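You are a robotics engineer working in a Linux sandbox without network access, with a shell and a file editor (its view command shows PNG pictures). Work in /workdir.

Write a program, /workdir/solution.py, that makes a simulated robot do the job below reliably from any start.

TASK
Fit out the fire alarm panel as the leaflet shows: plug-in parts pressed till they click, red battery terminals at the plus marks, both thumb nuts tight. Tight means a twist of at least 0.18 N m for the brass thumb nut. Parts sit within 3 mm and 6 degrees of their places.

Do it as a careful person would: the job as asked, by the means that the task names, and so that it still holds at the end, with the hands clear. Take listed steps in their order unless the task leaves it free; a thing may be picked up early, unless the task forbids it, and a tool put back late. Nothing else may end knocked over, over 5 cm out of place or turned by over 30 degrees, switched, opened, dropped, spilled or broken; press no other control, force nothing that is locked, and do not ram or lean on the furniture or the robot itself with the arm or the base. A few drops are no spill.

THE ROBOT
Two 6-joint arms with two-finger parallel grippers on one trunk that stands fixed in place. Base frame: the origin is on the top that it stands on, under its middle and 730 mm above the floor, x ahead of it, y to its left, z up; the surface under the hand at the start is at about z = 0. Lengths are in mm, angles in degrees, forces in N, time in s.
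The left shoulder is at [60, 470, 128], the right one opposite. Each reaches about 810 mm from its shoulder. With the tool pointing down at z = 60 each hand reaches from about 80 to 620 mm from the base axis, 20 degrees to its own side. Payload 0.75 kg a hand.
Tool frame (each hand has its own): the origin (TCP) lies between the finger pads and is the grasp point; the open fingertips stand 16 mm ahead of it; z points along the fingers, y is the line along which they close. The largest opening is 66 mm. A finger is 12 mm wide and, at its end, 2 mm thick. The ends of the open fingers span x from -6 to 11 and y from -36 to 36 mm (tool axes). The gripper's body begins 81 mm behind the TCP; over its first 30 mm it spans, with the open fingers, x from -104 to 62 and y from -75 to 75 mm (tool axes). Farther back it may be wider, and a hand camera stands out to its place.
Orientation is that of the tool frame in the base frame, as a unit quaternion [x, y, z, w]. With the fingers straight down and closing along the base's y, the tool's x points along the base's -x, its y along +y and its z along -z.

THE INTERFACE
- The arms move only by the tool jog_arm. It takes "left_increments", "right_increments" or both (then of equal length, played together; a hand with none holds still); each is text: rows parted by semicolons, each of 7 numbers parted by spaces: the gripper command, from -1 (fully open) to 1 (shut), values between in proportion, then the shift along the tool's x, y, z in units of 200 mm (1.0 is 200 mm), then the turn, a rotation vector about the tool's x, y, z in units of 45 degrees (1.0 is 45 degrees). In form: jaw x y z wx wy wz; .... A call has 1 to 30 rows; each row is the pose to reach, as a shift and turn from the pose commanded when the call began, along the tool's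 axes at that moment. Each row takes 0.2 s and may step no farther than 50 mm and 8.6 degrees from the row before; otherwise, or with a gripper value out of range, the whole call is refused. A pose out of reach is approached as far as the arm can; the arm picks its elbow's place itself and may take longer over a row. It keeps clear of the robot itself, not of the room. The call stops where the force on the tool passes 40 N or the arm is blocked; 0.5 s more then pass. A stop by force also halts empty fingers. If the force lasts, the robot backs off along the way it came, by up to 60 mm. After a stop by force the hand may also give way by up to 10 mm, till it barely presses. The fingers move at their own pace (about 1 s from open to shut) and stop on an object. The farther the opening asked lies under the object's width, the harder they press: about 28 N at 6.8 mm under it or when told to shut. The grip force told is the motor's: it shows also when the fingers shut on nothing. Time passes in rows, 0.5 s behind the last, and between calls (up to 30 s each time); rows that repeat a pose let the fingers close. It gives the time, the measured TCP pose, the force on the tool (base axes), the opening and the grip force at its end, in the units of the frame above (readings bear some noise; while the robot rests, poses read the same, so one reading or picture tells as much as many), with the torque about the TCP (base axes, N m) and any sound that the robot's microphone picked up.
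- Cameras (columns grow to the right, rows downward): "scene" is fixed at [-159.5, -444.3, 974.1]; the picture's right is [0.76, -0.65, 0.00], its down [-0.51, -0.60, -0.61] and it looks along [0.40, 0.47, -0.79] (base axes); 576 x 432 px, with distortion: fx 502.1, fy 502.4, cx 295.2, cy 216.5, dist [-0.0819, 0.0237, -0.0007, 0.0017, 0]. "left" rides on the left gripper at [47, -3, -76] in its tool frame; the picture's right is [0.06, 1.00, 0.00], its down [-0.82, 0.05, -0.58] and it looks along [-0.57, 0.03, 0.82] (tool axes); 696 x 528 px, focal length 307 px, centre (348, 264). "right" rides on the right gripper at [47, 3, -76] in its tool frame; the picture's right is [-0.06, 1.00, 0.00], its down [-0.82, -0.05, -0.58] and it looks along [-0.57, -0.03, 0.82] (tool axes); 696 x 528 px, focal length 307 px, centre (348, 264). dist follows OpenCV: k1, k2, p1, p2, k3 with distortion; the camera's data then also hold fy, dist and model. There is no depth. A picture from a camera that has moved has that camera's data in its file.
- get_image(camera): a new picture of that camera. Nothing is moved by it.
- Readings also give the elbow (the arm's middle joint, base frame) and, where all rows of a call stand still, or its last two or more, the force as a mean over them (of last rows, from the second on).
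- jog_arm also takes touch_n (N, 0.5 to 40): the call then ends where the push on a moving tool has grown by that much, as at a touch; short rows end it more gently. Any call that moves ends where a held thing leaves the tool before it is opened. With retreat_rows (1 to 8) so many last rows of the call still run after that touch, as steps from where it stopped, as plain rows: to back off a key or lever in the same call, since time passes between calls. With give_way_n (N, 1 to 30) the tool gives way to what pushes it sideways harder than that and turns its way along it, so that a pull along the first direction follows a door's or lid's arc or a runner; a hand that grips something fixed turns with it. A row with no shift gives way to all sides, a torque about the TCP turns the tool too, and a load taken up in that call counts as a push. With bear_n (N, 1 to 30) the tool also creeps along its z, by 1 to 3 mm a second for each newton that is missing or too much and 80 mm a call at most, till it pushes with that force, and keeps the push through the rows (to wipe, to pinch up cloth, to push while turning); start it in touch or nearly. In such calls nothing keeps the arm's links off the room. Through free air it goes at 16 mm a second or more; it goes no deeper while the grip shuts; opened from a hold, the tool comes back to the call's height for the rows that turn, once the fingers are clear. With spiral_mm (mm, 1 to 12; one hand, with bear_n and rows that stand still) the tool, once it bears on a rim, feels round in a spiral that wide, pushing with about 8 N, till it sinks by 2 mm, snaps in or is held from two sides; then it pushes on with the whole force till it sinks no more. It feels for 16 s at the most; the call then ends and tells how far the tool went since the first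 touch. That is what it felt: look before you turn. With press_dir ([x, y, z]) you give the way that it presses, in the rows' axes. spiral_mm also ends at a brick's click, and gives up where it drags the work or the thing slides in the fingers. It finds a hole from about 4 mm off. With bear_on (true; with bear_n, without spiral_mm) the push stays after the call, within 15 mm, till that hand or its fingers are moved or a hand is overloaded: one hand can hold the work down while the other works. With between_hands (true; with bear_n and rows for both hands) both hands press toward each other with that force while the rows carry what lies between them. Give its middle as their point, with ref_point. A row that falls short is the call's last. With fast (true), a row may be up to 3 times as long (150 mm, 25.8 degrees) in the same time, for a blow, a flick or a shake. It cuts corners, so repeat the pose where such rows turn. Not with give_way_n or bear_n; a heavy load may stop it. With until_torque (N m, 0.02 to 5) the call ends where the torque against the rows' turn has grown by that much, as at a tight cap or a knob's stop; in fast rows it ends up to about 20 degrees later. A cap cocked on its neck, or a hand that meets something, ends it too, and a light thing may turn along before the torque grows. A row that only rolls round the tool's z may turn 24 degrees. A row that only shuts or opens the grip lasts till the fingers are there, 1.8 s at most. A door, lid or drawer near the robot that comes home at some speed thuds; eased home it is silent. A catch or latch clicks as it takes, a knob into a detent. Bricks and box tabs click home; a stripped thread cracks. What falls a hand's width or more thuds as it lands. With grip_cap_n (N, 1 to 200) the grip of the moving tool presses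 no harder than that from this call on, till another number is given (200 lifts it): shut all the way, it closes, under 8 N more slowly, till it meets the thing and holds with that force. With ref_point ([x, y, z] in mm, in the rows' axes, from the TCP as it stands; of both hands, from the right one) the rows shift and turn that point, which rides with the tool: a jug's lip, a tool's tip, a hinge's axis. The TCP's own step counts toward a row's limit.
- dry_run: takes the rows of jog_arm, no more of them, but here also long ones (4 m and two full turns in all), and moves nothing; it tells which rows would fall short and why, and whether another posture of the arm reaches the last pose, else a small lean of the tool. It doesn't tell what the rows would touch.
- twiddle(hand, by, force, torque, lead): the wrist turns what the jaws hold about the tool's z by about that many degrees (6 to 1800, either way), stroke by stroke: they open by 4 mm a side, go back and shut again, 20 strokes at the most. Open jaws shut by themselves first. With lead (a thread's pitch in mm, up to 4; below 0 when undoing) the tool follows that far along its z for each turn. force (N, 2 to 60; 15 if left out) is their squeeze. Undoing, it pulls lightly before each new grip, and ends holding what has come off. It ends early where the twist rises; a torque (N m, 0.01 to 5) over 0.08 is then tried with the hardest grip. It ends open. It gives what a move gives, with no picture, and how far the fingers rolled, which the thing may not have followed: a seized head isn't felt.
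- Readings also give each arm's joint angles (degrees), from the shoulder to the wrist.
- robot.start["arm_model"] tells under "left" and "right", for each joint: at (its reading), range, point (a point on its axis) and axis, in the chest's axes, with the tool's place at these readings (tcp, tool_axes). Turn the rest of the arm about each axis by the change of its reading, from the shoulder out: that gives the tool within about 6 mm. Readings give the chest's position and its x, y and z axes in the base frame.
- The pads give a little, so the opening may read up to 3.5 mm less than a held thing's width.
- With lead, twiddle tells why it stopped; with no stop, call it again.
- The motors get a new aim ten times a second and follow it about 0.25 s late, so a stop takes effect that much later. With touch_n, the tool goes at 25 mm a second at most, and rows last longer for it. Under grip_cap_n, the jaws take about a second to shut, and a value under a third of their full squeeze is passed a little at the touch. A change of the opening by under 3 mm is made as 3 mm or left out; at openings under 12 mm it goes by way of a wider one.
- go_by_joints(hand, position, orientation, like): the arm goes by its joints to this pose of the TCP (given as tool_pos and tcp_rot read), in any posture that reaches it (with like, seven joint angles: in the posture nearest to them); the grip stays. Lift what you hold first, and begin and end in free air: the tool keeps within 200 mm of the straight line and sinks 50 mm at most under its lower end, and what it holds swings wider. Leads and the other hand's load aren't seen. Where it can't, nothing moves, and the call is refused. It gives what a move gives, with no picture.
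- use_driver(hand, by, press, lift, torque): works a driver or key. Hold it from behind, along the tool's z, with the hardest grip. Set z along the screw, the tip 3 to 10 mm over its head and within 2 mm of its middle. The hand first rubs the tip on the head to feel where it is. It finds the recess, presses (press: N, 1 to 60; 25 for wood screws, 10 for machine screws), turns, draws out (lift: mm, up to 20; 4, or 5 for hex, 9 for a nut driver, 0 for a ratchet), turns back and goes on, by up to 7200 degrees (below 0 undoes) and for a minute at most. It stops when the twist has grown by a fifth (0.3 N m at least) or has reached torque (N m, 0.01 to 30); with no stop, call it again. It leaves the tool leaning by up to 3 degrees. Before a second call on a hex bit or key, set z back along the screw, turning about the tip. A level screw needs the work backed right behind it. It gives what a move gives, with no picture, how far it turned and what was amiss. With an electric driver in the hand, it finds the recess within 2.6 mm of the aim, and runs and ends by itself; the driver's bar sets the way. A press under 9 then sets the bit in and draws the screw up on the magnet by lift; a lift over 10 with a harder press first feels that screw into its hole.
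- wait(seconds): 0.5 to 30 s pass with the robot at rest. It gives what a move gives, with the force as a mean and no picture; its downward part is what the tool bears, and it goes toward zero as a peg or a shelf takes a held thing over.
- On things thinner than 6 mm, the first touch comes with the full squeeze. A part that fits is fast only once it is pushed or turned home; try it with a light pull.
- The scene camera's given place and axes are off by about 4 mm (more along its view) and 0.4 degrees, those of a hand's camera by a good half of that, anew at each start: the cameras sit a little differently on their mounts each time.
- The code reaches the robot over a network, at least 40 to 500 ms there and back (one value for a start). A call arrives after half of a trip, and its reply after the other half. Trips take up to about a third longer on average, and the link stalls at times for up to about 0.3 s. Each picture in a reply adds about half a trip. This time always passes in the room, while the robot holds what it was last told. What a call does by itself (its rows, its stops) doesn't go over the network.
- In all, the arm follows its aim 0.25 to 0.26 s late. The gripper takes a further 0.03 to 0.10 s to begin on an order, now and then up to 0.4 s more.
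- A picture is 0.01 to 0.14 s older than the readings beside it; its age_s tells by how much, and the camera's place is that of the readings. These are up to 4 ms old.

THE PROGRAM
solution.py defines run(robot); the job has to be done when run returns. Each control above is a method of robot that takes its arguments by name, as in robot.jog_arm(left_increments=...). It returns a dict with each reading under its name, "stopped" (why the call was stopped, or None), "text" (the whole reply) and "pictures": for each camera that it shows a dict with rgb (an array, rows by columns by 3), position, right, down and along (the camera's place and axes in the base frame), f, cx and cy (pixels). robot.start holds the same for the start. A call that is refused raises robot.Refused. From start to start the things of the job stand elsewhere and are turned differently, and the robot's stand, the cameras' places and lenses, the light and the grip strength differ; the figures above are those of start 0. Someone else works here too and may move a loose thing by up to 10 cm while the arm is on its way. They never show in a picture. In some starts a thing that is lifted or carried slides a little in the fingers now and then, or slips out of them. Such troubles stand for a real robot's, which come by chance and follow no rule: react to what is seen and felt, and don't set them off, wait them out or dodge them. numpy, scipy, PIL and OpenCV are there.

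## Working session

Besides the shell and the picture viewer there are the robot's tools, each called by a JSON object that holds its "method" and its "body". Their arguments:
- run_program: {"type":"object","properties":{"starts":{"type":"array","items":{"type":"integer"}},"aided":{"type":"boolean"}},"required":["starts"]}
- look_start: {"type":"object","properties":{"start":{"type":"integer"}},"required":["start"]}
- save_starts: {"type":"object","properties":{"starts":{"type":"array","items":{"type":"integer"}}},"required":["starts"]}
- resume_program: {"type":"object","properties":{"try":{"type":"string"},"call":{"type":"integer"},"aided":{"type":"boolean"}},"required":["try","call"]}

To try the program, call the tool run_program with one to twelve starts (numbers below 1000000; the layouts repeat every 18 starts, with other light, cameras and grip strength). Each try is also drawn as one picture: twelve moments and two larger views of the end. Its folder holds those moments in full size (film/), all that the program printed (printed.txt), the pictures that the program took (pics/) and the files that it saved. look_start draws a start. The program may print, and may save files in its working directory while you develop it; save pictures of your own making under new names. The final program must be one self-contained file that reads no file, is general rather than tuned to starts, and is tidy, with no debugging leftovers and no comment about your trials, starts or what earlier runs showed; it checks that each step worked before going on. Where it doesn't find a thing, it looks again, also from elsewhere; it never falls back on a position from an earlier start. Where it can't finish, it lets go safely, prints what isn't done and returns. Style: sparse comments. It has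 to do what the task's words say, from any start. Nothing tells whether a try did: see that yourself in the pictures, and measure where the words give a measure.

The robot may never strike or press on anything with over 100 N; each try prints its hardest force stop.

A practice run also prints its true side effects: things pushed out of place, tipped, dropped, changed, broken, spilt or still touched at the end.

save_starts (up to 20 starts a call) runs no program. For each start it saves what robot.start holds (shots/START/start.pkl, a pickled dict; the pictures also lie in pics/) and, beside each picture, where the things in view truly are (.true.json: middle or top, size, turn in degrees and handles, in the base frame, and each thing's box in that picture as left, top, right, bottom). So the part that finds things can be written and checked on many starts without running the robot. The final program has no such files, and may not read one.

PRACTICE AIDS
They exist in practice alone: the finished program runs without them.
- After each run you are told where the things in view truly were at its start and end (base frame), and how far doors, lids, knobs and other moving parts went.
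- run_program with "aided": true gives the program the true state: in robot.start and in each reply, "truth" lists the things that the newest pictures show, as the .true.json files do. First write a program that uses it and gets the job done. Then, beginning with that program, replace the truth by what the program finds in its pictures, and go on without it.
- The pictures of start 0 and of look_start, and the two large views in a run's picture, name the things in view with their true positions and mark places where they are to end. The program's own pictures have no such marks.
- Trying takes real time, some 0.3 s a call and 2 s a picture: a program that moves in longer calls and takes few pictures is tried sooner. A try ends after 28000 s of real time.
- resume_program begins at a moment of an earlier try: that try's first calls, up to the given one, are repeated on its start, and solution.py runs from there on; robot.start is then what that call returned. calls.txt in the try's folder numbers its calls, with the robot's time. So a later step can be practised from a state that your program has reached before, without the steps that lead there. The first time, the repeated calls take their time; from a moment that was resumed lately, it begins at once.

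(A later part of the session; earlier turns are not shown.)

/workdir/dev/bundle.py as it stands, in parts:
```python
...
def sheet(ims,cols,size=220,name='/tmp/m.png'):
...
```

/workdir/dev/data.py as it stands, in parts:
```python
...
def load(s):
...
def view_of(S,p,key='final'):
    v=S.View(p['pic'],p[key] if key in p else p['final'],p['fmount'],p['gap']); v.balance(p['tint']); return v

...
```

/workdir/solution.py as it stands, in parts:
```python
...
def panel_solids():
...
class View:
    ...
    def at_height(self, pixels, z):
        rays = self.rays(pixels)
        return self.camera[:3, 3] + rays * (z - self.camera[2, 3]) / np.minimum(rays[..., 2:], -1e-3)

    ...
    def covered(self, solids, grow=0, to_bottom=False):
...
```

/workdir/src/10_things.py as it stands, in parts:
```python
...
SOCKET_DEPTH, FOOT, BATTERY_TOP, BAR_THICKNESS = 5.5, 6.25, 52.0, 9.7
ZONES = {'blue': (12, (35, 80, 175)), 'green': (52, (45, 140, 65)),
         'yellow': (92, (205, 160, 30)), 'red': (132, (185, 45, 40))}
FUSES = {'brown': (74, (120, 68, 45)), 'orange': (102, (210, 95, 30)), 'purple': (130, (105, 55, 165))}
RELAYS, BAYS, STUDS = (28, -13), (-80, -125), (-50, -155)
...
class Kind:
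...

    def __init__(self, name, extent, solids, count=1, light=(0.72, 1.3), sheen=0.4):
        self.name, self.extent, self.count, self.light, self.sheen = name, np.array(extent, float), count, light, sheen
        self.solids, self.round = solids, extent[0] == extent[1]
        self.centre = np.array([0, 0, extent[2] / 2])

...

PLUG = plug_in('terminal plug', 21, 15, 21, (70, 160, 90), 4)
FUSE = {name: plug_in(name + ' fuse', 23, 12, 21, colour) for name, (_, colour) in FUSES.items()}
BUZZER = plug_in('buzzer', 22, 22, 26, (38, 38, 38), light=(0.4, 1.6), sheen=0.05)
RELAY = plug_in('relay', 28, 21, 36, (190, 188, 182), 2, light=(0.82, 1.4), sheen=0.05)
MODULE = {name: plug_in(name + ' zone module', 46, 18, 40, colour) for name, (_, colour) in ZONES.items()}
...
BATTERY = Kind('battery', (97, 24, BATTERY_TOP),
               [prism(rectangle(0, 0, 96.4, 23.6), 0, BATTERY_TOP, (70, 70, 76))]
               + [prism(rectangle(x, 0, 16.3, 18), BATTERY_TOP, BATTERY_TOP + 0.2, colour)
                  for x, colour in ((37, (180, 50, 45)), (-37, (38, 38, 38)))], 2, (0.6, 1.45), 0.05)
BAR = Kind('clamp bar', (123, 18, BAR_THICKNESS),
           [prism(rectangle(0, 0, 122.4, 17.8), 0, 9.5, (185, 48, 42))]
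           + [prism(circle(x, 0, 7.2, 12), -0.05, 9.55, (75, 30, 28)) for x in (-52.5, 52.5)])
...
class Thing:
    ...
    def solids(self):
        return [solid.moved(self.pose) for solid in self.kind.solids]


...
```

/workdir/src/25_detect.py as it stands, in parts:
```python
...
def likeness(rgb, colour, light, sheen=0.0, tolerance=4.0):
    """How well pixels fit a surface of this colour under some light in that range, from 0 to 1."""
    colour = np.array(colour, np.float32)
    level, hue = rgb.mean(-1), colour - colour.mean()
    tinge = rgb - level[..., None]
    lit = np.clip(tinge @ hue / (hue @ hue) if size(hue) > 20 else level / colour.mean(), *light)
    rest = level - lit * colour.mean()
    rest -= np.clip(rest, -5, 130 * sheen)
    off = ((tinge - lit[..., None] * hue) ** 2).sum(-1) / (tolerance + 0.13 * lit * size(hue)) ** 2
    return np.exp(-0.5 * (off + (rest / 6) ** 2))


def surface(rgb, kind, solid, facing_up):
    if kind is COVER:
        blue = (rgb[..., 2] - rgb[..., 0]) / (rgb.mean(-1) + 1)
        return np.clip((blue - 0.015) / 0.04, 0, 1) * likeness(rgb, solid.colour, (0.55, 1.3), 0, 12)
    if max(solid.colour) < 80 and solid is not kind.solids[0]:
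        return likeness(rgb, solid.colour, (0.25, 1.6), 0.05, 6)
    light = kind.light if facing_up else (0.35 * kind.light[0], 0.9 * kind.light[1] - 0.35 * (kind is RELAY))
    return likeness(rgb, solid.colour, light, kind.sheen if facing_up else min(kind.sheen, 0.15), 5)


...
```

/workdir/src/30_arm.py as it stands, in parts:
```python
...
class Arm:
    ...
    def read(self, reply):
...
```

```bash
cd /workdir; cat src/30_arm.py src/60_setup.py
```

```text
# ---------------------------------------------------------------- the arms

UPPER_ARM, ELBOW_CRANK, FOREARM, HAND = 305.9, 11.27, 300.0, 199.7
JOINT_LOW = np.array([-120, -95, 19, -100, 12, -170.0])
JOINT_HIGH = np.array([120, 68, 168, 100, 122, 170.0])


def gravity_load(q):
    """Roughly how hard gravity turns each joint."""
    forearm = turn('y', q[1] + q[2])
    wrist = forearm @ turn('z', q[3])
    moment = np.cross((wrist @ turn('y', q[4]))[:3, 2], [0, 0, -1])
    elbow = forearm[0, 2] + 0.15 * moment[1]
    shoulder = elbow + 1.3 * np.sin(np.radians(q[1] + ELBOW_CRANK))
    return np.array([0, shoulder, elbow, moment @ forearm[:3, 2], moment @ wrist[:3, 1], 0])


class Arm:
    """One arm. Joint vectors are as read; `errors` (offsets, flex, camera mount) turn them into true poses."""

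    def __init__(self, robot, side):
        self.robot, self.side, self.sign = robot, side, -1 if side == 'left' else 1
        model = robot.start['arm_model'][side]
        self.shoulder = np.array(robot.start['chest position']) + model['point'][1]
        self.errors, self.base = np.zeros(16), np.eye(4)
        self.slack, self.opening, self.q = np.zeros(6), 66.0, np.zeros(6)
        self.read(robot.start)
        tool = pose(np.array(model['tool_axes']).T, robot.start[side + '_tool_pos'])
        picture = robot.start['pictures'][side]
        self.stated_mount = inv(tool) @ self.stated_camera(picture)
        self.tint = View(picture, self.stated_camera(picture), self.stated_mount, self.gap).table_tint()

    def read(self, reply):
        side = self.side
        DBG['time'] = reply['time_s']; DBG['calls'] += 1  # DBG
        stated = pose(Rotation.from_quat(reply[side + '_tcp_rot']).as_matrix(), reply[side + '_tool_pos'])
        self.q = self.inverse(stated)
        self.gap, self.force = reply[side + '_finger_gap'], np.array(reply[side + '_contact_force'])
        self.text, self.stopped = reply['text'], reply['stopped']
        return reply

    @staticmethod
    def stated_camera(picture):
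        axes = np.array([picture['right'], picture['down'], picture['along']]).T
        return pose(Rotation.from_matrix(axes).as_matrix(), picture['position'])

    def forward(self, q):
        elbow = shift(*self.shoulder) @ turn('z', self.sign * q[0]) @ turn('y', q[1] + ELBOW_CRANK) @ shift(z=UPPER_ARM)
        wrist = elbow @ turn('y', q[2] - ELBOW_CRANK) @ shift(z=FOREARM) @ turn('z', self.sign * q[3])
        return wrist @ turn('y', q[4]) @ turn('z', self.sign * q[5]) @ shift(z=HAND)

    def inverse(self, T):
        w = T[:3, 3] - HAND * T[:3, 2] - self.shoulder
        reach = np.clip(size(w), 10, UPPER_ARM + FOREARM - 1e-6)
        bend = np.degrees(np.arccos((reach ** 2 - UPPER_ARM ** 2 - FOREARM ** 2) / (2 * UPPER_ARM * FOREARM)))
        lift = np.degrees(np.arctan2(size(w[:2]), w[2])
                          - np.arccos((reach ** 2 + UPPER_ARM ** 2 - FOREARM ** 2) / (2 * reach * UPPER_ARM)))
        M = (turn('z', heading(w)) @ turn('y', lift + bend)).T[:3, :3] @ T[:3, :3]
        return np.array([self.sign * heading(w), lift - ELBOW_CRANK, bend + ELBOW_CRANK, self.sign * heading(M[:, 2]),
                         np.degrees(np.arccos(np.clip(M[2, 2], -1, 1))), self.sign * heading([-M[2, 0], M[2, 1]])])

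    @staticmethod
    def bend(q, errors):
        return errors[:6] + np.r_[0, errors[6:10], 0] * gravity_load(q)

    def tool(self, q=None):
        q = self.q if q is None else q
        return self.base @ self.forward(q + self.bend(q, self.errors))

    def mount(self):
        return nudge(self.stated_mount, self.errors[10:])

    def aim(self, T):
        q = self.inverse(inv(self.base) @ T)
        return q - self.bend(q - self.errors[:6], self.errors)

    def margin(self, T):
        """Degrees left to the nearest joint limit at this pose."""
        q = self.aim(T)
        return float(min((q - JOINT_LOW).min(), (JOINT_HIGH - q).min()))

    def viewing(self, target, distance, yaw, lean, row=200):
        """The tool pose that shows the target in the middle of that row of the picture."""
        T = pointing((0, 0, 0), yaw, lean)
        camera = T @ self.mount()
        return shift(*(target - carry(camera, distance * unit(np.array([0, (row - 264) / 307, 1]))))) @ T

    def look(self):
        reply = self.robot.get_image(camera=self.side)
        picture = reply['pictures'][self.side]
        DBG['calls'] += 1  # DBG
        q = self.inverse(self.stated_camera(picture) @ inv(self.stated_mount))
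        view = View(picture, self.tool(q) @ self.mount(), self.mount(), self.gap)
        view.arm, view.q = self, q
        view.balance(self.tint)
        view.index = len(DBG['pics']); DBG['pics'].append(dict(pic=picture, side=self.side, q=q, gap=self.gap, camera=view.camera, mount=view.mount, base=self.base, tint=self.tint, truth=reply.get('truth'), time=DBG['time'], call=DBG['calls']))  # DBG
        return view

    def command(self, q, slack):
        """The pose to ask for so that the joints, which sag and stick, come to rest at q."""
        load = gravity_load(q)[1]
        sag = np.array([0, 0.75 * load - 0.5, 0, 0, 0, 0])
        friction = np.array([0.1, 0.25 + 0.27 * abs(load), 0.45, 0.15, 0.22, 0.17])
        return self.forward(q - sag + friction * slack)

    def jog(self, rows, **options):
        jaw = np.clip(1 - self.opening / 33, -1, 1)
        text = '; '.join(' '.join('%.5f' % v for v in (jaw, *row[:3] / 200, *row[3:] / 45)) for row in rows)
        return self.read(self.robot.jog_arm(**{self.side + '_increments': text}, **options))

    def follow(self, stations, step=30.0, rest=0, **options):
        """Moves through joint vectors; tells whether nothing stopped the arm."""
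        path, last = [], self.q
        for q in stations:
            change = offset(self.forward(q), self.forward(last))
            count = int(max(size(change[:3]) / step, size(change[3:]) / 6.5, np.abs(q - last).max() / 6.5)) + 1
            path += [last + (q - last) * k / count for k in range(1, count + 1)]
            last = q
        path += [last] * rest
        while path:
            origin, last, rows = inv(self.command(self.q, self.slack)), self.q, [np.zeros(6)]
            while path and len(rows) <= 30:
                slack = np.clip(self.slack + (path[0] - last) / 0.08, -1, 1)
                row = offset(origin @ self.command(path[0], slack), np.eye(4))
                stride = offset(nudge(np.eye(4), row), nudge(np.eye(4), rows[-1]))
                if size(stride[:3]) > 48 or size(stride[3:]) > 8.3:
                    path.insert(0, (last + path[0]) / 2)
                    continue
                if size(row[3:]) > 170:
                    break
                self.slack, last = slack, path.pop(0)
                rows.append(row)
            self.jog(rows[1:], **options)
            if self.stopped:
                log('   stopped:', self.stopped)  # DBG
                return False
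        return True

    def straight(self, start, goal):
        change = offset(goal, start)
        count = int(max(size(change[:3]) / 25, size(change[3:]) / 6)) + 1
        return [self.aim(nudge(start, change * k / count)) for k in range(1, count + 1)]

    def slide(self, goal, **options):
        return self.follow(self.straight(self.tool(), goal), **options)

    def settle(self, goal, mm=0.7, degrees=0.5, tries=4):
        """Corrects the pose in small moves till the readings agree with the goal."""
        for _ in range(tries):
            miss = offset(goal, self.tool())
            log('      settle', miss)  # DBG
            if size(miss[:3]) < mm and size(miss[3:]) < degrees:
                return True
            self.slide(goal)
        return False

    def set_jaws(self, opening, **options):
        self.opening = opening
        return self.jog([np.zeros(6)], **options)


class Calibration:
    """Finds where the panel stands and the arms' errors from the hand cameras' views of panel and fingers."""

    ARM_SPREAD = np.r_[2, 1.5, 1.5, 4, 2, 2, [0.4] * 4, 2.5, 2.5, 4, [0.3] * 3]
    SPREAD = np.r_[60, 60, 2.5, 10, ARM_SPREAD, ARM_SPREAD]
    NOISE = np.r_[[0.45] * 3, [0.1] * 3]

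    def __init__(self, arms):
        self.arms, self.sightings, self.mounts = arms, [], {}
        self.start_at(np.zeros(3), 0)

    def start_at(self, place, yaw):
        self.guess = np.r_[place[:2], 0, yaw, np.zeros(32)]
        self.values, self.covariance = self.guess.copy(), np.diag(self.SPREAD ** 2)
        self.publish()

    def columns(self, arm):
        return np.r_[0:4, np.arange(16) + 4 + 16 * self.arms.index(arm)]

    @staticmethod
    def base(values):
        return inv(shift(*values[:3]) @ turn('z', values[3]))

    def publish(self):
        for arm in self.arms:
            arm.base, arm.errors = self.base(self.values), self.values[self.columns(arm)[4:]]

    def camera(self, arm, q, own):
        return self.base(own) @ arm.forward(q + arm.bend(q, own[4:])) @ nudge(arm.stated_mount, own[14:])

    def linearised(self, arm, q):
        own = self.values[self.columns(arm)]
        camera, J = self.camera(arm, q, own), np.zeros((6, len(self.values)))
        for column, step in zip(self.columns(arm), np.eye(len(own)) * 0.01):
            J[:, column] = offset(self.camera(arm, q, own + step), camera) / 0.01
        return camera, J

    @staticmethod
    def lever(camera):
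        """Turns a twist about the camera into the same motion about the work frame's origin."""
        L = np.eye(6)
        L[:3, 3:] = np.radians(np.cross(camera[:3, 3], np.eye(3)).T)
        return L

    def spread(self, view):
        """The covariance of the panel's apparent pose in this view."""
        camera, J = self.linearised(view.arm, view.q)
        L = self.lever(camera)
        return L @ (J @ self.covariance @ J.T + np.diag(self.NOISE ** 2)) @ L.T

    def add_panel(self, view, fit):
        camera = inv(fit.pose) @ view.camera
        L = self.lever(view.camera)
        noise = np.linalg.inv(L.T @ fit.information @ L + 1e-4 * np.eye(6)) + np.diag(self.NOISE ** 2)
        self.sightings.append([view.arm, view.q, camera, np.linalg.inv(noise), None])
        self.solve()

    def add_fingers(self, arm, place):
        self.mounts[arm] = place - arm.stated_mount[:3, 3]
        self.solve()

    def solve(self):
        for _ in range(2):
            H = np.diag(self.SPREAD ** -2.0)
            wish = H @ self.guess
            for arm, place in self.mounts.items():
                columns, weight = self.columns(arm)[14:17], np.array([0.5, 0.3, 0.5]) ** -2
                H[columns, columns] += weight
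                wish[columns] += weight * place
            for sighting in self.sightings:
                arm, q, seen, weight, linear = sighting
                if linear is None or np.abs(linear[0] - self.values).max() > 0.5:
                    camera, J = self.linearised(arm, q)
                    linear = sighting[4] = self.values, J, offset(seen, camera) + J @ self.values
                H += linear[1].T @ weight @ linear[1]
                wish += linear[1].T @ weight @ linear[2]
            self.covariance = np.linalg.inv(H)
            self.values = self.covariance @ wish
        self.publish()


# ---------------------------------------------------------------- getting one's bearings

class Bench:
    """The two arms, and what they know of the panel and their own errors."""

    def __init__(self, robot):
        self.robot = robot
        self.arms = self.left, self.right = Arm(robot, 'left'), Arm(robot, 'right')
        self.calibration = Calibration(self.arms)
        self.panel = Model(panel_solids())

    def rest_pose(self, arm):
        return arm.base @ pointing((260, -arm.sign * 440, 210))

    def measure_fingers(self, view):
        def outline(points, steps, sides):
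            chosen = (sides.min(1) < 0) & (points[:, 2] > -9)
            return chosen, chosen

        model, tool = Model(finger_solids(view.gap, 1)), view.camera @ inv(view.mount)
        free, view.free = view.free, np.ones_like(view.free)
        guess = best_of(model, view, [tool @ shift(z=z) for z in (0, -4, 4)], 20, 4)
        fit = Fit(model, view, guess, [3, 3, 3, 0.05, 0.05, 0.05], (8, 5, 3, 2, 2), 3, choose=outline)
        view.free = free
        log('fingers', view.arm.side, fit.share, fit.count, (inv(fit.pose) @ view.camera)[:3, 3] - view.arm.stated_mount[:3, 3])  # DBG
        if fit.share > 0.6:
            self.calibration.add_fingers(view.arm, (inv(fit.pose) @ view.camera)[:3, 3])
        return fit.share > 0.6

    def board_in(self, view):
        """The middle and yaw of the green circuit board, and whether all of it shows."""
        rgb = cv2.GaussianBlur(view.image, (0, 0), 1.2) + 4
        green = (rgb @ [-0.5, 1, -0.5] > 0.13 * rgb.mean(2)) & view.free
        green = cv2.morphologyEx(green.astype(np.uint8), cv2.MORPH_CLOSE, np.ones((5, 5), np.uint8))
        outlines = cv2.findContours(green, cv2.RETR_EXTERNAL, cv2.CHAIN_APPROX_NONE)[0]
        outlines = [view.at_height(o[:, 0], BOARD_TOP)[:, :2].astype(np.float32) for o in outlines]
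        outlines = [o for o in outlines if 4000 < cv2.contourArea(o) < 50000 and np.abs(o).max() < 900]
        if not outlines:
            return None
        middle, sides, yaw = cv2.minAreaRect(max(outlines, key=cv2.contourArea))
        log('board', middle, sides, yaw)  # DBG
        return np.array([*middle, BOARD_TOP]), wrap(yaw, 90), 165 < min(sides) and max(sides) < 215

    def find_panel(self):
        arm = self.left
        spots = [np.array([x, y, 0.0]) for x, y in ((390, 90), (390, 220), (300, 0), (250, 200), (430, -20))]
        for _ in range(9):
            if not spots:
                break
            spot = spots.pop(0)
            goals = [arm.viewing(spot, 330, -35, lean, 170) for lean in (-5, 0, 5, 10, 15, 20, 30)]
            arm.follow([arm.aim(next((goal for goal in goals if arm.margin(goal) > 3), goals[-1]))])
            view = arm.look()
            board = self.board_in(view)
            if board is None:
                continue
            middle, yaw, whole = board
            if whole:
                guess = shift(*middle[:2]) @ turn('z', yaw) @ shift(y=-60)
                tries = [guess @ shift(z=z) @ turn('z', a) for z in (0, -12, 12) for a in (0, -2, 2)]
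                fit = Fit(self.panel, view, best_of(self.panel, view, tries, 14), [30, 30, 30, 5, 5, 5],
                          (10, 7, 5, 3, 2, 2), 8)
                log('first fit', fit.share, fit.count)  # DBG
                if fit.share > 0.7:
                    self.calibration.start_at(fit.pose[:3, 3], heading(fit.pose[:3, 0]))
                    view.camera = arm.base @ view.camera
                    fit.pose, fit.information = arm.base @ fit.pose, np.diag(1 / np.r_[[1.0] * 3, [0.3] * 3] ** 2)
                    self.calibration.add_panel(view, fit)
                    return
            if size(middle[:2] - spot[:2]) > 15:
                spots.insert(0, middle)
        raise Trouble('the panel was not found')

    def sight_panel(self, view, model=None, choose=None):
        """Corrects the view's pose by the panel in it, and learns from that."""
        model, spread = model or self.panel, self.calibration.spread(view)
        guess, doubt = np.eye(4), np.sqrt(spread.diagonal())
        if doubt[:3].max() > 3.5:
            tries = [shift(z=z) @ turn('z', a) for z in (0, -7, 7) for a in (0, -2, 2, -4, 4)]
            guess = best_of(model, view, tries, 44 if doubt[:3].max() > 9 else 16)
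        reaches = (10, 7, 5, 3, 2, 2) if doubt[:3].max() > 3.5 else (5, 4, 3, 2, 2)
        fit = Fit(model, view, guess, 9 * spread, reaches, 8, choose=choose)
        log('   panel', view.index, view.arm.side, '%.2f' % fit.share, fit.count, 'doubt', doubt[:3], 'cam', offset(inv(fit.pose) @ view.camera, view.camera))  # DBG
        if fit.share < 0.55 or fit.count < 120:
            return False
        self.calibration.add_panel(view, fit)
        view.camera = inv(fit.pose) @ view.camera
        DBG['pics'][view.index]['seen'] = view.camera  # DBG
        return True

    def calibrate(self):
        self.right.follow([self.right.aim(self.rest_pose(self.right))])
        self.find_panel()
        for arm in self.arms:
            side = -arm.sign
            for x, y, z, yaw, lean in ((-20, 110, 190, 0, -15), (-30, 130, 150, -70, -30), (-40, 120, 140, 50, -35),
                                       (-130, 130, 130, -10, 25), (-30, 140, 130, -150, -20)):
                goal = pointing((x, side * y + 10, z), side * yaw, lean)
                while arm.margin(goal) < 2 and abs(goal[1, 3]) < 260:
                    goal = shift(-6, side * 10) @ goal
                arm.follow([arm.aim(goal)])
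                self.sight_panel(arm.look())
            arm.follow([arm.aim(self.rest_pose(arm))])
            self.measure_fingers(arm.look())
        log('calibration', self.calibration.values)  # DBG
```

```bash
cd /workdir; cat dev/data.py dev/t_det.py dev/bundle.py dev/main_survey.py dev/build.sh dev/mont.py; ls runs/007_start0; head -c 1500 runs/007_start0/printed.txt; cat shots/0/*.true.json 2>/dev/null | head -c 3000; ls shots/0
```

```text
import sys,pickle,glob,json,os; sys.path.insert(0,'/workdir')
import numpy as np
def things_of(d):
    return d if isinstance(d,list) else d.get('things',[])
def load(s):
    run=f'/workdir/runs/{"007" if s<9 else "008"}_start{s}'
    D=pickle.load(open(run+'/dbg.pkl','rb'))
    T={}
    Z=np.eye(4); Z[2,3]=1.1
    for p in D['pics']:
        for k in('final','seen','fbase'):
            if k in p: p[k]=Z@p[k]
    L=[x for f in glob.glob(f'/workdir/shots/{s}/pics/*.true.json') for x in things_of(json.load(open(f)))]
    for p in D['pics']:
        t=p.get('truth')
        if t: L+= things_of(t) if not isinstance(t,dict) or 'things' in t else [x for v in t.values() for x in v]
    for x in L: T[(x['name'],tuple(x['centre']))]=x
    D['truth']=list(T.values())
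    return D
def view_of(S,p,key='final'):
    v=S.View(p['pic'],p[key] if key in p else p['final'],p['fmount'],p['gap']); v.balance(p['tint']); return v

def run4(S):
    D=load(0); r=type('R',(),{})(); r.start=pickle.load(open('/workdir/shots/0/start.pkl','rb')); b=S.Bench(r)
    b.calibration.values=D['cal'].copy(); b.calibration.values[2]-=1.1; b.calibration.publish(); V=[]
    for i,l in enumerate([l for l in pickle.load(open('/workdir/runs/004_start0/log.pkl','rb')) if l['kind']=='pic']):
        a=b.left if i<21 else b.right; q=a.inverse(a.stated_camera(l['pic'])@S.inv(a.stated_mount))
        v=S.View(l['pic'],a.tool(q)@a.mount(),a.mount(),66); v.balance(a.tint); V.append(v)
    return V,b
# score locate() at the true places
import sys,time; sys.path.insert(0,'/workdir/dev')
from data import *
import solution as S, bundle as B
from solution import *
def kind_of(n):
    for k in KINDS:
        if k.name in n: return k
def true_things(D):
    base=D['pics'][0]['fbase']; out=[]
    for x in D['truth']:
        k=kind_of(x['name']); P=carry(base,x['centre']); up=(0,1,0) if x['tilt']>45 else UPRIGHT
        a=x['yaw']+({PLUG:0,BATTERY:90,BAR:0,COVER:0,BUZZER:90}.get(k,270))
        out.append(Thing(k,shift(*P[:2])@turn('z',a)@k.resting(up)))
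    return out
if __name__=='__main__':
  res={};bad=[];t0=time.time();n=0
  for s in map(int,sys.argv[1:]):
    D=load(s); TT=true_things(D); fixed=panel_solids()[:7]
    for i,p in list(enumerate(D['pics']))[-9:]:
        v=view_of(S,p)
        for t in TT:
            r=size(t.kind.extent)/2
            if not v.shows(t.centre+np.array([[r,0,0],[-r,0,0],[0,r,0],[0,-r,0]])).all() or size(v.camera[:3,3]-t.centre)>450: continue
            S.DBG['last']=None; o=search(v,t.kind,t.centre,fixed); n+=1; L=S.DBG['last']
            if L is None: print('none',s,i,t.kind.name); continue
            u=Thing(t.kind,L[5]); ax=2 if t.up!=UPRIGHT else 0
            ang=wrap(heading(u.pose[:3,ax])-heading(t.pose[:3,ax]),180 if (ax==0 and t.kind is not BATTERY) else 360)
            ok=u.up==t.up and abs(ang)<8
            res.setdefault(t.kind.name,[]).append((*L[:4],ok,o is not None,abs(ang) if ok else 0))
            if not ok or o is None: print(s,i,t.kind.name,u.up,'%.0f'%ang,np.array(L[:4]),np.array(L[6])); bad.append(B.draw(v,Model(t.kind.solids),L[5],scale=5,pad=8))
  print((time.time()-t0)/n,'s each')
  for k,l in res.items(): l=np.array(l,float); print('%-20s'%k,len(l),'mean',l.mean(0),'min',l[:,:3].min(0),'max spill %.2f'%l[:,3].max())
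  if bad: B.sheet(bad[:28],7,190)
# generic dims fit: items=[(maker(theta)->solids, pose0, free_twist_mask, [views])]
import numpy as np, solution as S
def marks(model,view,T,spacing):
    pts,n,st,sides=model.marks(view,T,spacing)
    a=model.edges[:,0]; d=model.edges[:,1]-a
    t=((pts[:,None]-a)*d).sum(2)/((d*d).sum(1)+1e-9)
    dist=np.linalg.norm(a+d*np.clip(t,0,1)[...,None]-pts[:,None],axis=2)
    e=dist.argmin(1)
    return e,t[np.arange(len(e)),e],n,st,sides
def pts_of(model,e,t): return model.edges[e,0]+(model.edges[e,1]-model.edges[e,0])*t[:,None]
def solve(items,theta,prior,reaches=(4,3,2,2),spacing=4,filt=None,verbose=True):
    names=list(theta); th=np.array([theta[k] for k in names],float); th0=th.copy(); P=np.diag(1/np.array([prior.get(k,1.5) for k in names])**2)
    poses=[it[1] for it in items]
    for reach in reaches:
        H=P.copy(); g=P@(th0-th); back=[]; cache={}; tot=0;good=0
        for k,(maker,_,free,views) in enumerate(items):
            if maker not in cache:
                m0=S.Model(maker(dict(zip(names,th)))); ds=[]
                for j in range(len(th)):
                    t2=th.copy(); t2[j]+=0.01; d=(S.Model(maker(dict(zip(names,t2)))).edges-m0.edges)/0.01
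                    if np.abs(d).max()>1e-6: ds.append((j,d))
                cache[maker]=m0,ds
            m0,ds=cache[maker]; Js=[];Jp=[];r=[];w=[]
            for v in views:
                e,t,n,st,sides=marks(m0,v,poses[k],spacing)
                if len(e)<6: continue
                X=S.carry(poses[k],pts_of(m0,e,t)); uv=v.project(X)
                mv,wt=S.find_edges(v,uv,n,st,reach,np.ones(len(e),bool))
                if filt: wt=wt*filt(X,st,sides)
                seen=S.carry(S.inv(v.camera),X)
                pull=(np.c_[n,-(n*seen[:,:2]).sum(1)/seen[:,2]]*v.f/seen[:,2:])@v.camera[:3,:3].T
                A=np.zeros((len(e),len(th)))
                for j,d in ds: A[:,j]=(((d[e,0]*(1-t[:,None])+d[e,1]*t[:,None])@poses[k][:3,:3].T)*pull).sum(1)
                Js.append(A); Jp.append(np.c_[pull,np.radians(np.cross(X-poses[k][:3,3],pull))][:,free]); r.append(mv); w.append(wt/(1+(mv/(0.5*reach))**2)**2); tot+=len(e); good+=((np.abs(mv)<1)&(wt>0)).sum()
            if not r: back.append(None); continue
            A,B,r,w=np.vstack(Js),np.vstack(Jp),np.concatenate(r),np.concatenate(w)
            Hp=np.linalg.inv(B.T@(B*w[:,None])+1e-3*np.eye(B.shape[1])); C=A.T@(B*w[:,None]); gp=B.T@(w*r)
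            H+=A.T@(A*w[:,None])-C@Hp@C.T; g+=A.T@(w*r)-C@Hp@gp; back.append((Hp,C,gp))
        d=np.linalg.solve(H,g); th=th+d
        for k,b in enumerate(back):
            if b is not None:
                tw=np.zeros(6); tw[items[k][2]]=b[0]@(b[2]-b[1].T@d); poses[k]=S.nudge(poses[k],tw)
        if verbose: print(reach,'%.2f'%(good/max(tot,1)),' '.join('%s %.2f'%(a,b) for a,b in zip(names,th)))
    return dict(zip(names,th)),poses
def draw(view,model,T,scale=4,pad=15,spacing=1.5):
    import cv2
    pts,n,st,_=model.marks(view,T,spacing); uv=view.project(S.carry(T,pts)); c=view.project(S.carry(T,model.corners))
    x0,y0=np.maximum(c.min(0)-pad,0).astype(int); x1,y1=(c.max(0)+pad).astype(int)
    im=np.clip(view.image[y0:y1,x0:x1,::-1]*1.2,0,255).astype(np.uint8); im=cv2.resize(im,None,fx=scale,fy=scale,interpolation=cv2.INTER_CUBIC)
    for p in (uv-[x0,y0]+0.5)*scale-0.5: cv2.circle(im,tuple(np.round(p).astype(int)),0,(255,0,255),-1)
    return im[::-1,::-1]
def sheet(ims,cols,size=220,name='/tmp/m.png'):
    import cv2
    o=[]
    for im in ims:
        s=size/max(im.shape[:2]); im=cv2.resize(np.ascontiguousarray(im),None,fx=s,fy=s,interpolation=cv2.INTER_AREA if s<1 else cv2.INTER_CUBIC)[:size,:size]
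        o.append(cv2.copyMakeBorder(im,0,size-im.shape[0],0,size-im.shape[1],0))
    while len(o)%cols: o.append(o[0]*0)
    cv2.imwrite(name,np.vstack([np.hstack(o[i:i+cols]) for i in range(0,len(o),cols)]))


def run(robot):
    DBG['file']=open('log.txt','w')
    try:
        b=Bench(robot); b.calibrate()
        for arm,vs in ((b.left,((400,520,-90),(230,500,-90),(380,330,-90),(200,300,-90),(230,120,-90))),(b.right,((400,-430,90),(230,-400,90),(380,-270,90),(210,-160,90)))):
            for x,y,yaw in vs:
                g=arm.base@pointing((x,y,230),yaw,-8); log('margin',arm.margin(g)); arm.follow([arm.aim(g)]); arm.look()
            arm.follow([arm.aim(b.rest_pose(arm))])
        DBG['cal']=b.calibration.values
        for p in DBG['pics']:
            a=b.left if p['side']=='left' else b.right; p['final']=a.tool(p['q'])@a.mount(); p['fmount']=a.mount(); p['fbase']=a.base
    finally:
        DBG.pop('file').close(); DBG['file']=None; pickle.dump(DBG,open('dbg.pkl','wb'))
#!/bin/bash
# build.sh main.py  -> solution.py with debug lines
cat /workdir/src/*.py $1 > /workdir/solution.py; python3 -m py_compile /workdir/solution.py
import sys,cv2,numpy as np
# mont.py out cols scale [r] [crop x0,y0,x1,y1] files...
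out,cols,sc=sys.argv[1],int(sys.argv[2]),float(sys.argv[3]); a=sys.argv[4:]
r=False;crop=None
if a[0]=='r': r=True;a=a[1:]
if a[0]=='crop': crop=[int(v) for v in a[1].split(',')];a=a[2:]
ims=[]
for f in a:
    im=cv2.imread(f)
    if crop: im=im[crop[1]:crop[3],crop[0]:crop[2]]
    if r: im=im[::-1,::-1]
    im=cv2.resize(im,None,fx=sc,fy=sc,interpolation=cv2.INTER_CUBIC if sc>1 else cv2.INTER_AREA)
    cv2.putText(im,f.split('/')[-1][:-4],(3,12),0,.42,(0,255,255),1)
    ims.append(im)
h=max(i.shape[0] for i in ims);w=max(i.shape[1] for i in ims)
ims=[cv2.copyMakeBorder(i,0,h-i.shape[0],0,w-i.shape[1],0) for i in ims]
while len(ims)%cols: ims.append(ims[0]*0)
cv2.imwrite(out,np.vstack([np.hstack(ims[i:i+cols]) for i in range(0,len(ims),cols)]))
calls.txt
dbg.pkl
film
film.png
log.txt
pics
printed.txt
solution.py
pics
start.pkl
```

View /workdir/start0/pics/000_scene.png

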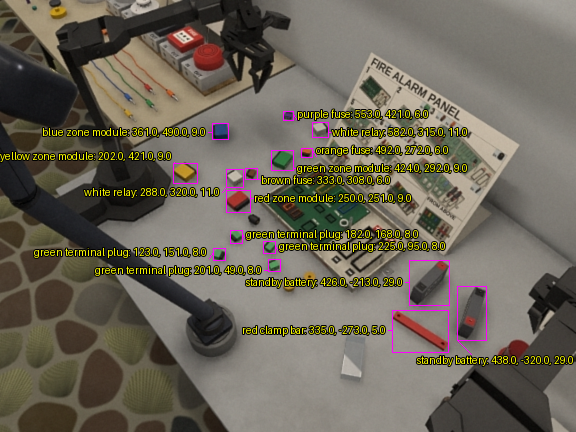

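```bash
cd /workdir; ls runs/007_start0/pics | head -50; python3 dev/mont.py /tmp/m.png 3 0.7 r $(ls runs/007_start0/pics/*.png | tail -9)
```

```text
000_left.json
000_left.png
000_right.json
000_right.png
000_scene.json
000_scene.png
003_left.json
003_left.png
006_left.json
006_left.png
008_left.json
008_left.png
011_left.json
011_left.png
013_left.json
013_left.png
016_left.json
016_left.png
019_left.json
019_left.png
021_right.json
021_right.png
025_right.json
025_right.png
028_right.json
028_right.png
030_right.json
030_right.png
033_right.json
033_right.png
036_right.json
036_right.png
038_left.json
038_left.png
041_left.json
041_left.png
044_left.json
044_left.png
046_left.json
046_left.png
049_left.json
049_left.png
053_right.json
053_right.png
055_right.json
055_right.png
058_right.json
058_right.png
060_right.json
060_right.png
```

View /tmp/m.png

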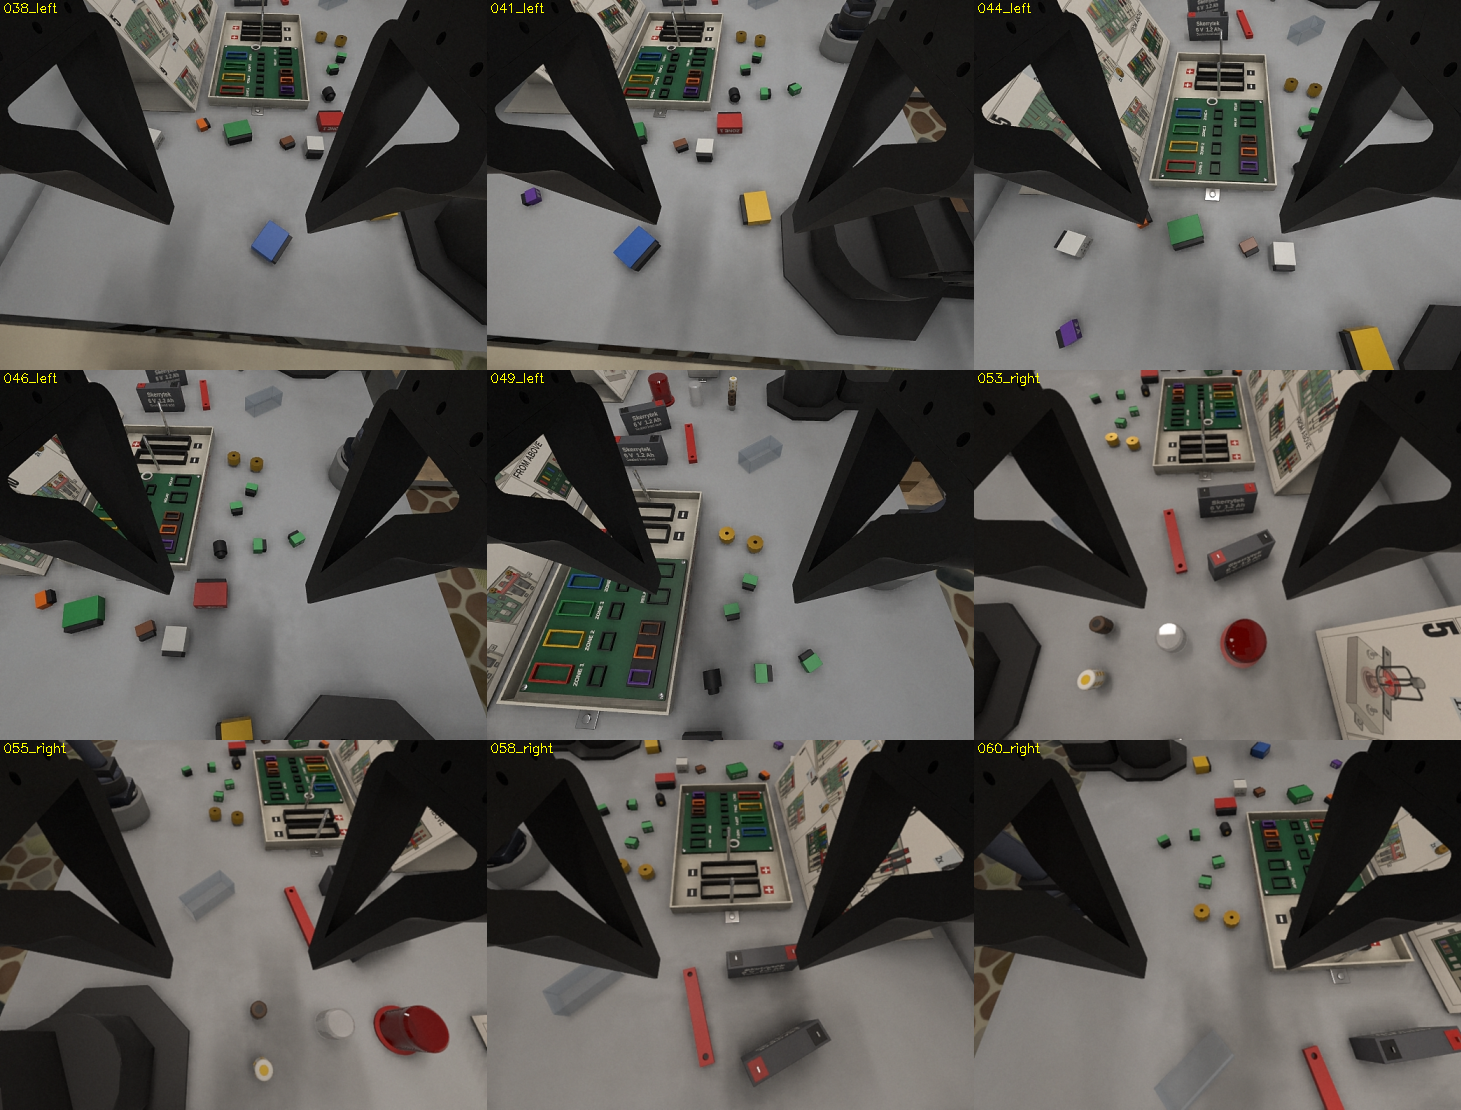

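```bash
cd /workdir; python3 - <<'E'
import re
p='src/10_things.py'; s=open(p).read()
s=s.replace("""ZONES = {'blue': (12, (35, 80, 175)), 'green': (52, (45, 140, 65)),
         'yellow': (92, (205, 160, 30)), 'red': (132, (185, 45, 40))}
FUSES = {'brown': (74, (120, 68, 45)), 'orange': (102, (210, 95, 30)), 'purple': (130, (105, 55, 165))}""",
"""ZONES = {'blue': (12, (50, 82, 149)), 'green': (52, (52, 121, 66)),
         'yellow': (92, (187, 147, 42)), 'red': (132, (159, 50, 47))}
FUSES = {'brown': (74, (106, 68, 49)), 'orange': (102, (187, 92, 40)), 'purple': (130, (92, 58, 134))}""")
s=s.replace("count=1, light=(0.72, 1.3), sheen=0.4):","count=1, light=(0.55, 1.25), sheen=75):")
s=s.replace("(70, 160, 90), 4)","(72, 143, 87), 4)")
s=s.replace("(38, 38, 38), light=(0.4, 1.6), sheen=0.05)","(42, 42, 42), light=(0.4, 1.7), sheen=5)")
s=s.replace("(190, 188, 182), 2, light=(0.82, 1.4), sheen=0.05)","(177, 175, 169), 2, light=(0.8, 1.45), sheen=5)")
s=s.replace("(70, 70, 76))]","(82, 82, 86))]").replace("((37, (180, 50, 45)), (-37, (38, 38, 38)))], 2, (0.6, 1.45), 0.05)","((37, (160, 52, 49)), (-37, (45, 45, 45)))], 2, (0.7, 1.35), 5)")
s=s.replace("9.5, (185, 48, 42))]","9.5, (156, 54, 51))]")
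open(p,'w').write(s)
p='src/25_detect.py'; s=open(p).read()
s=s.replace("rest -= np.clip(rest, -5, 130 * sheen)","rest -= np.clip(rest, -5 - sheen / 4, sheen)")
s=s.replace("""        return likeness(rgb, solid.colour, (0.25, 1.6), 0.05, 6)
    light = kind.light if facing_up else (0.35 * kind.light[0], 0.9 * kind.light[1] - 0.35 * (kind is RELAY))
    return likeness(rgb, solid.colour, light, kind.sheen if facing_up else min(kind.sheen, 0.15), 5)""",
"""        return likeness(rgb, solid.colour, (0.25, 1.9 if facing_up else 1.3), 5, 6)
    light = kind.light if facing_up else (0.27 * kind.light[0], 0.7 * kind.light[1] - 0.25 * (kind is RELAY))
    sheen = kind.sheen if solid is kind.solids[0] else 60
    return likeness(rgb, solid.colour, light, sheen if facing_up else 0.6 * sheen, 5)""")
open(p,'w').write(s)
E
dev/build.sh dev/main_survey.py; time python3 dev/t_det.py 0 5 9 10
```

```text
5 18 battery (np.int64(0), np.int64(0), np.int64(1)) -0 [0.94 0.9  1.   0.22] [540.22 354.62 326.65]
9 18 fuse cover (np.int64(0), np.int64(0), np.int64(1)) -1 [0.37 0.69 1.   0.01] [268.28]
0.4077990901085638 s each
green zone module    9 mean [0.99 0.95 1.   0.01 1.   1.   0.37] min [0.97 0.91 1.  ] max spill 0.02
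blue zone module     4 mean [0.96 0.95 1.   0.01 1.   1.   0.14] min [0.93 0.94 1.  ] max spill 0.03
orange fuse          6 mean [0.94 0.89 1.   0.   1.   1.   0.39] min [0.9  0.86 1.  ] max spill 0.01
brown fuse           10 mean [0.96 0.93 1.   0.01 1.   1.   0.76] min [0.92 0.88 1.  ] max spill 0.02
red zone module      8 mean [0.98 0.95 1.   0.   1.   1.   0.3 ] min [0.97 0.91 1.  ] max spill 0.01
yellow zone module   6 mean [0.96 0.94 1.   0.01 1.   1.   0.37] min [0.9  0.93 1.  ] max spill 0.02
relay                12 mean [0.92 0.97 1.   0.02 1.   1.   0.27] min [0.84 0.96 1.  ] max spill 0.06
purple fuse          9 mean [0.97 0.91 1.   0.01 1.   1.   0.25] min [0.93 0.85 1.  ] max spill 0.01
terminal plug        39 mean [0.94 0.91 1.   0.01 1.   1.   0.85] min [0.81 0.86 1.  ] max spill 0.02
battery              11 mean [0.95 0.92 0.97 0.06 1.   0.91 0.46] min [0.83 0.88 0.7 ] max spill 0.22
clamp bar            5 mean [1.   0.97 1.   0.01 1.   1.   0.2 ] min [1.   0.96 1.  ] max spill 0.01
buzzer               4 mean [0.94 0.92 1.   0.06 1.   1.   0.62] min [0.82 0.88 1.  ] max spill 0.13
fuse cover           1 mean [0.37 0.69 1.   0.01 1.   0.   0.53] min [0.37 0.69 1.  ] max spill 0.01
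real	0m51.017s
user	0m55.102s
sys	0m0.192s
```

```bash
cd /workdir; export OMP_NUM_THREADS=1 OPENBLAS_NUM_THREADS=1; (python3 dev/t_det.py 1 2 3 4 6 7 8 > /tmp/a.txt; cp /tmp/m.png /tmp/ma.png) & (sleep 8; python3 dev/t_det.py 11 12 13 14 15 16 17 > /tmp/b.txt); wait; sed 's/np.int64//g' /tmp/a.txt /tmp/b.txt
```

```text
4 13 relay ((0), (1), (0)) -2 [0.97 0.56 1.   0.  ] [137.6]
4 13 buzzer ((0), (1), (0)) -164 [0.74 0.99 1.   0.06] [210.04 201.17 210.59 163.89]
4 14 yellow zone module ((0), (1), (0)) -0 [1.   0.52 1.   0.  ] [263.11]
none 4 17 relay
4 18 battery ((0), (0), (1)) -0 [0.85 0.91 1.   0.25] [709.37 590.93 713.75 466.41]
4 20 battery ((0), (0), (1)) 8 [0.44 0.88 1.   0.02] [207.26]
4 20 battery ((1), (0), (0)) 148 [0.26 0.86 1.   0.03] [78.44 78.44 64.47 56.64]
6 19 battery ((0), (0), (1)) -0 [0.93 0.91 1.   0.23] [852.7  589.45 590.45 590.45]
7 17 terminal plug ((0), (1), (0)) 0 [0.68 0.83 0.99 0.06] [176.88 186.19 159.56 152.46]
7 21 terminal plug ((0), (1), (0)) 3 [0.81 0.81 0.96 0.06] [236.48 230.69 243.79 221.15]
0.38766851073585895 s each
yellow zone module   9 mean [0.99 0.89 1.   0.01 1.   0.89 0.29] min [0.96 0.52 1.  ] max spill 0.02
green zone module    9 mean [0.96 0.95 1.   0.01 1.   1.   0.2 ] min [0.9  0.93 1.  ] max spill 0.03
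orange fuse          16 mean [0.96 0.85 1.   0.01 1.   1.   0.49] min [0.85 0.75 1.  ] max spill 0.03
brown fuse           15 mean [0.94 0.92 1.   0.01 1.   1.   0.45] min [0.82 0.73 1.  ] max spill 0.04
relay                32 mean [0.95 0.95 1.   0.02 1.   0.97 0.32] min [0.82 0.56 1.  ] max spill 0.07
red zone module      14 mean [0.97 0.94 1.   0.01 1.   1.   0.26] min [0.93 0.92 1.  ] max spill 0.05
terminal plug        64 mean [0.93 0.9  1.   0.01 0.97 1.   0.77] min [0.5  0.81 0.96] max spill 0.12
blue zone module     14 mean [0.97 0.94 1.   0.01 1.   1.   0.27] min [0.9 0.9 1. ] max spill 0.03
purple fuse          15 mean [0.95 0.91 1.   0.   1.   1.   0.6 ] min [0.76 0.88 0.95] max spill 0.01
battery              21 mean [0.87 0.9  1.   0.05 0.9  0.81 0.36] min [0.26 0.84 0.93] max spill 0.25
clamp bar            5 mean [0.99 0.97 0.99 0.01 1.   1.   0.1 ] min [0.98 0.96 0.97] max spill 0.04
buzzer               2 mean [0.8  0.99 1.   0.06 0.5  1.   0.08] min [0.74 0.99 1.  ] max spill 0.06
16 19 battery ((0), (1), (0)) -180 [0.46 0.9  1.   0.01] [444.6  445.88 442.64 441.37]
0.3750542822667366 s each
red zone module      13 mean [0.98 0.94 1.   0.   1.   1.   0.35] min [0.94 0.93 1.  ] max spill 0.01
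relay                22 mean [0.93 0.97 1.   0.02 1.   1.   0.3 ] min [0.83 0.96 0.99] max spill 0.09
brown fuse           17 mean [0.94 0.93 1.   0.01 1.   1.   0.39] min [0.78 0.89 1.  ] max spill 0.03
buzzer               3 mean [0.93 0.97 1.   0.08 1.   1.   0.6 ] min [0.88 0.96 1.  ] max spill 0.13
blue zone module     9 mean [0.98 0.94 1.   0.   1.   1.   0.2 ] min [0.95 0.93 1.  ] max spill 0.01
orange fuse          18 mean [0.97 0.88 1.   0.01 1.   1.   0.82] min [0.88 0.84 1.  ] max spill 0.02
terminal plug        62 mean [0.94 0.91 1.   0.01 1.   1.   0.79] min [0.69 0.88 1.  ] max spill 0.05
yellow zone module   13 mean [0.97 0.94 1.   0.01 1.   1.   0.29] min [0.85 0.91 1.  ] max spill 0.02
purple fuse          17 mean [0.97 0.91 1.   0.   1.   1.   0.69] min [0.93 0.84 1.  ] max spill 0.01
battery              16 mean [0.87 0.91 0.99 0.03 0.94 0.94 0.67] min [0.46 0.86 0.89] max spill 0.07
clamp bar            7 mean [0.99 0.97 1.   0.02 1.   1.   0.21] min [0.98 0.96 0.98] max spill 0.04
green zone module    10 mean [0.94 0.94 1.   0.01 1.   1.   0.24] min [0.82 0.91 1.  ] max spill 0.02
```

```bash
cd /workdir; cat > /tmp/v.py <<'E'
import sys; sys.path.insert(0,'/workdir/dev')
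from data import *
import solution as S, cv2
ims=[]
for s,i in ((4,13),(4,14),(4,20),(16,19),(4,18),(7,17)):
    D=load(s); v=view_of(S,D['pics'][i]); ims.append(np.clip(v.image[::-1,::-1,::-1],0,255).astype(np.uint8))
im=np.vstack([np.hstack(ims[:3]),np.hstack(ims[3:])]); cv2.imwrite('/tmp/m.png',cv2.resize(im,None,fx=.75,fy=.75,interpolation=cv2.INTER_AREA))
E
python3 /tmp/v.py
```

```text
(no output)
```

View /tmp/m.png

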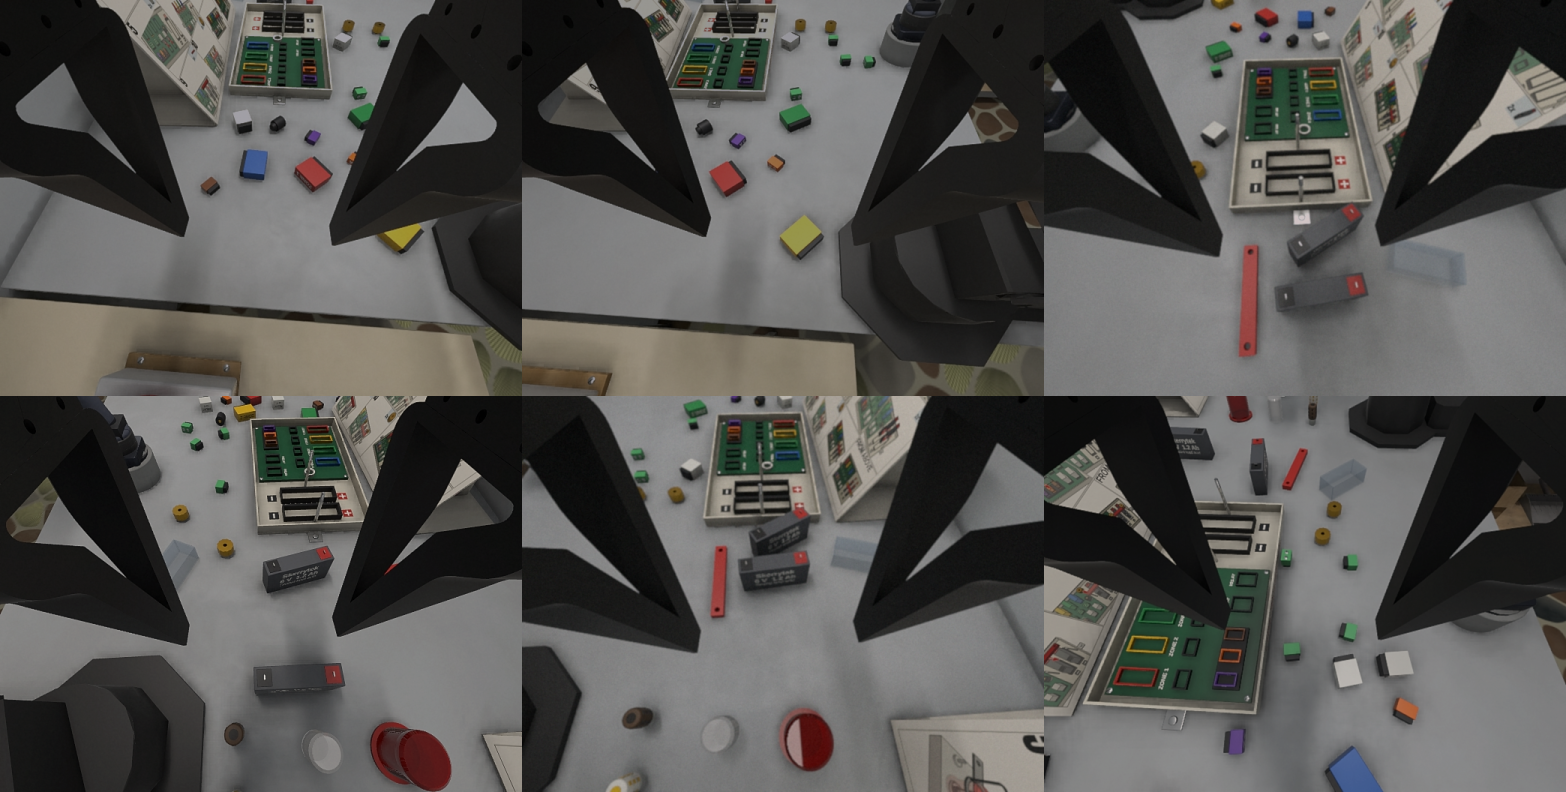

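```bash
cd /workdir; cat > /tmp/v.py <<'E'
import sys; sys.path.insert(0,'/workdir/dev')
from data import *
import solution as S, cv2, bundle as B
from solution import *
ims=[]
for s in range(18):
    D=load(s); best=None
    for i,p in list(enumerate(D['pics']))[-4:]:
        v=view_of(S,p)
        uv=np.stack(np.meshgrid(np.arange(696),np.arange(528)),-1); P=v.at_height(uv,15)
        g=v.free&(P[...,1]<-100)&(P[...,1]>-470)&(P[...,0]<300)&(P[...,0]>-330)&~v.covered(panel_solids()[:7],4)
        rgb=cv2.GaussianBlur(v.even,(0,0),2); bl=(rgb[...,2]-rgb[...,0])/(rgb.mean(2)+1)
        m=((bl>0.06)&(rgb.mean(2)>85)&g).astype(np.uint8); n,l,st,c=cv2.connectedComponentsWithStats(m)
        if n>1:
            k=st[1:,4].argmax()+1
            if best is None or st[k,4]>best[0]: best=(st[k,4],v,st[k],i,np.median(v.even[l==k],0),v.at_height(c[k],15))
    a,v,(x,y,w,h,_),i,col,P=best; print(s,i,a,col,P)
    r=max(w,h)//2+20; cx,cy=x+w//2,y+h//2
    ims.append(np.clip((v.image[max(cy-r,0):cy+r,max(cx-r,0):cx+r,::-1][::-1,::-1]-60)*2,0,255).astype(np.uint8))
B.sheet(ims,6,250)
E
python3 /tmp/v.py
```

```text
0 20 2324 [103.88 108.71 114.09] [-230.34 -286.4    15.  ]
1 21 1303 [109.21 113.94 118.23] [-299.74 -148.23   15.  ]
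2 21 1245 [105.53 110.09 115.15] [-296.15 -142.99   15.  ]Traceback (most recent call last):
  File "/tmp/v.py", line 17, in <module>
    a,v,(x,y,w,h,_),i,col,P=best; print(s,i,a,col,P)
    ^^^^^^^^^^^^^^^^^^^^^^^
TypeError: cannot unpack non-iterable NoneType object
```

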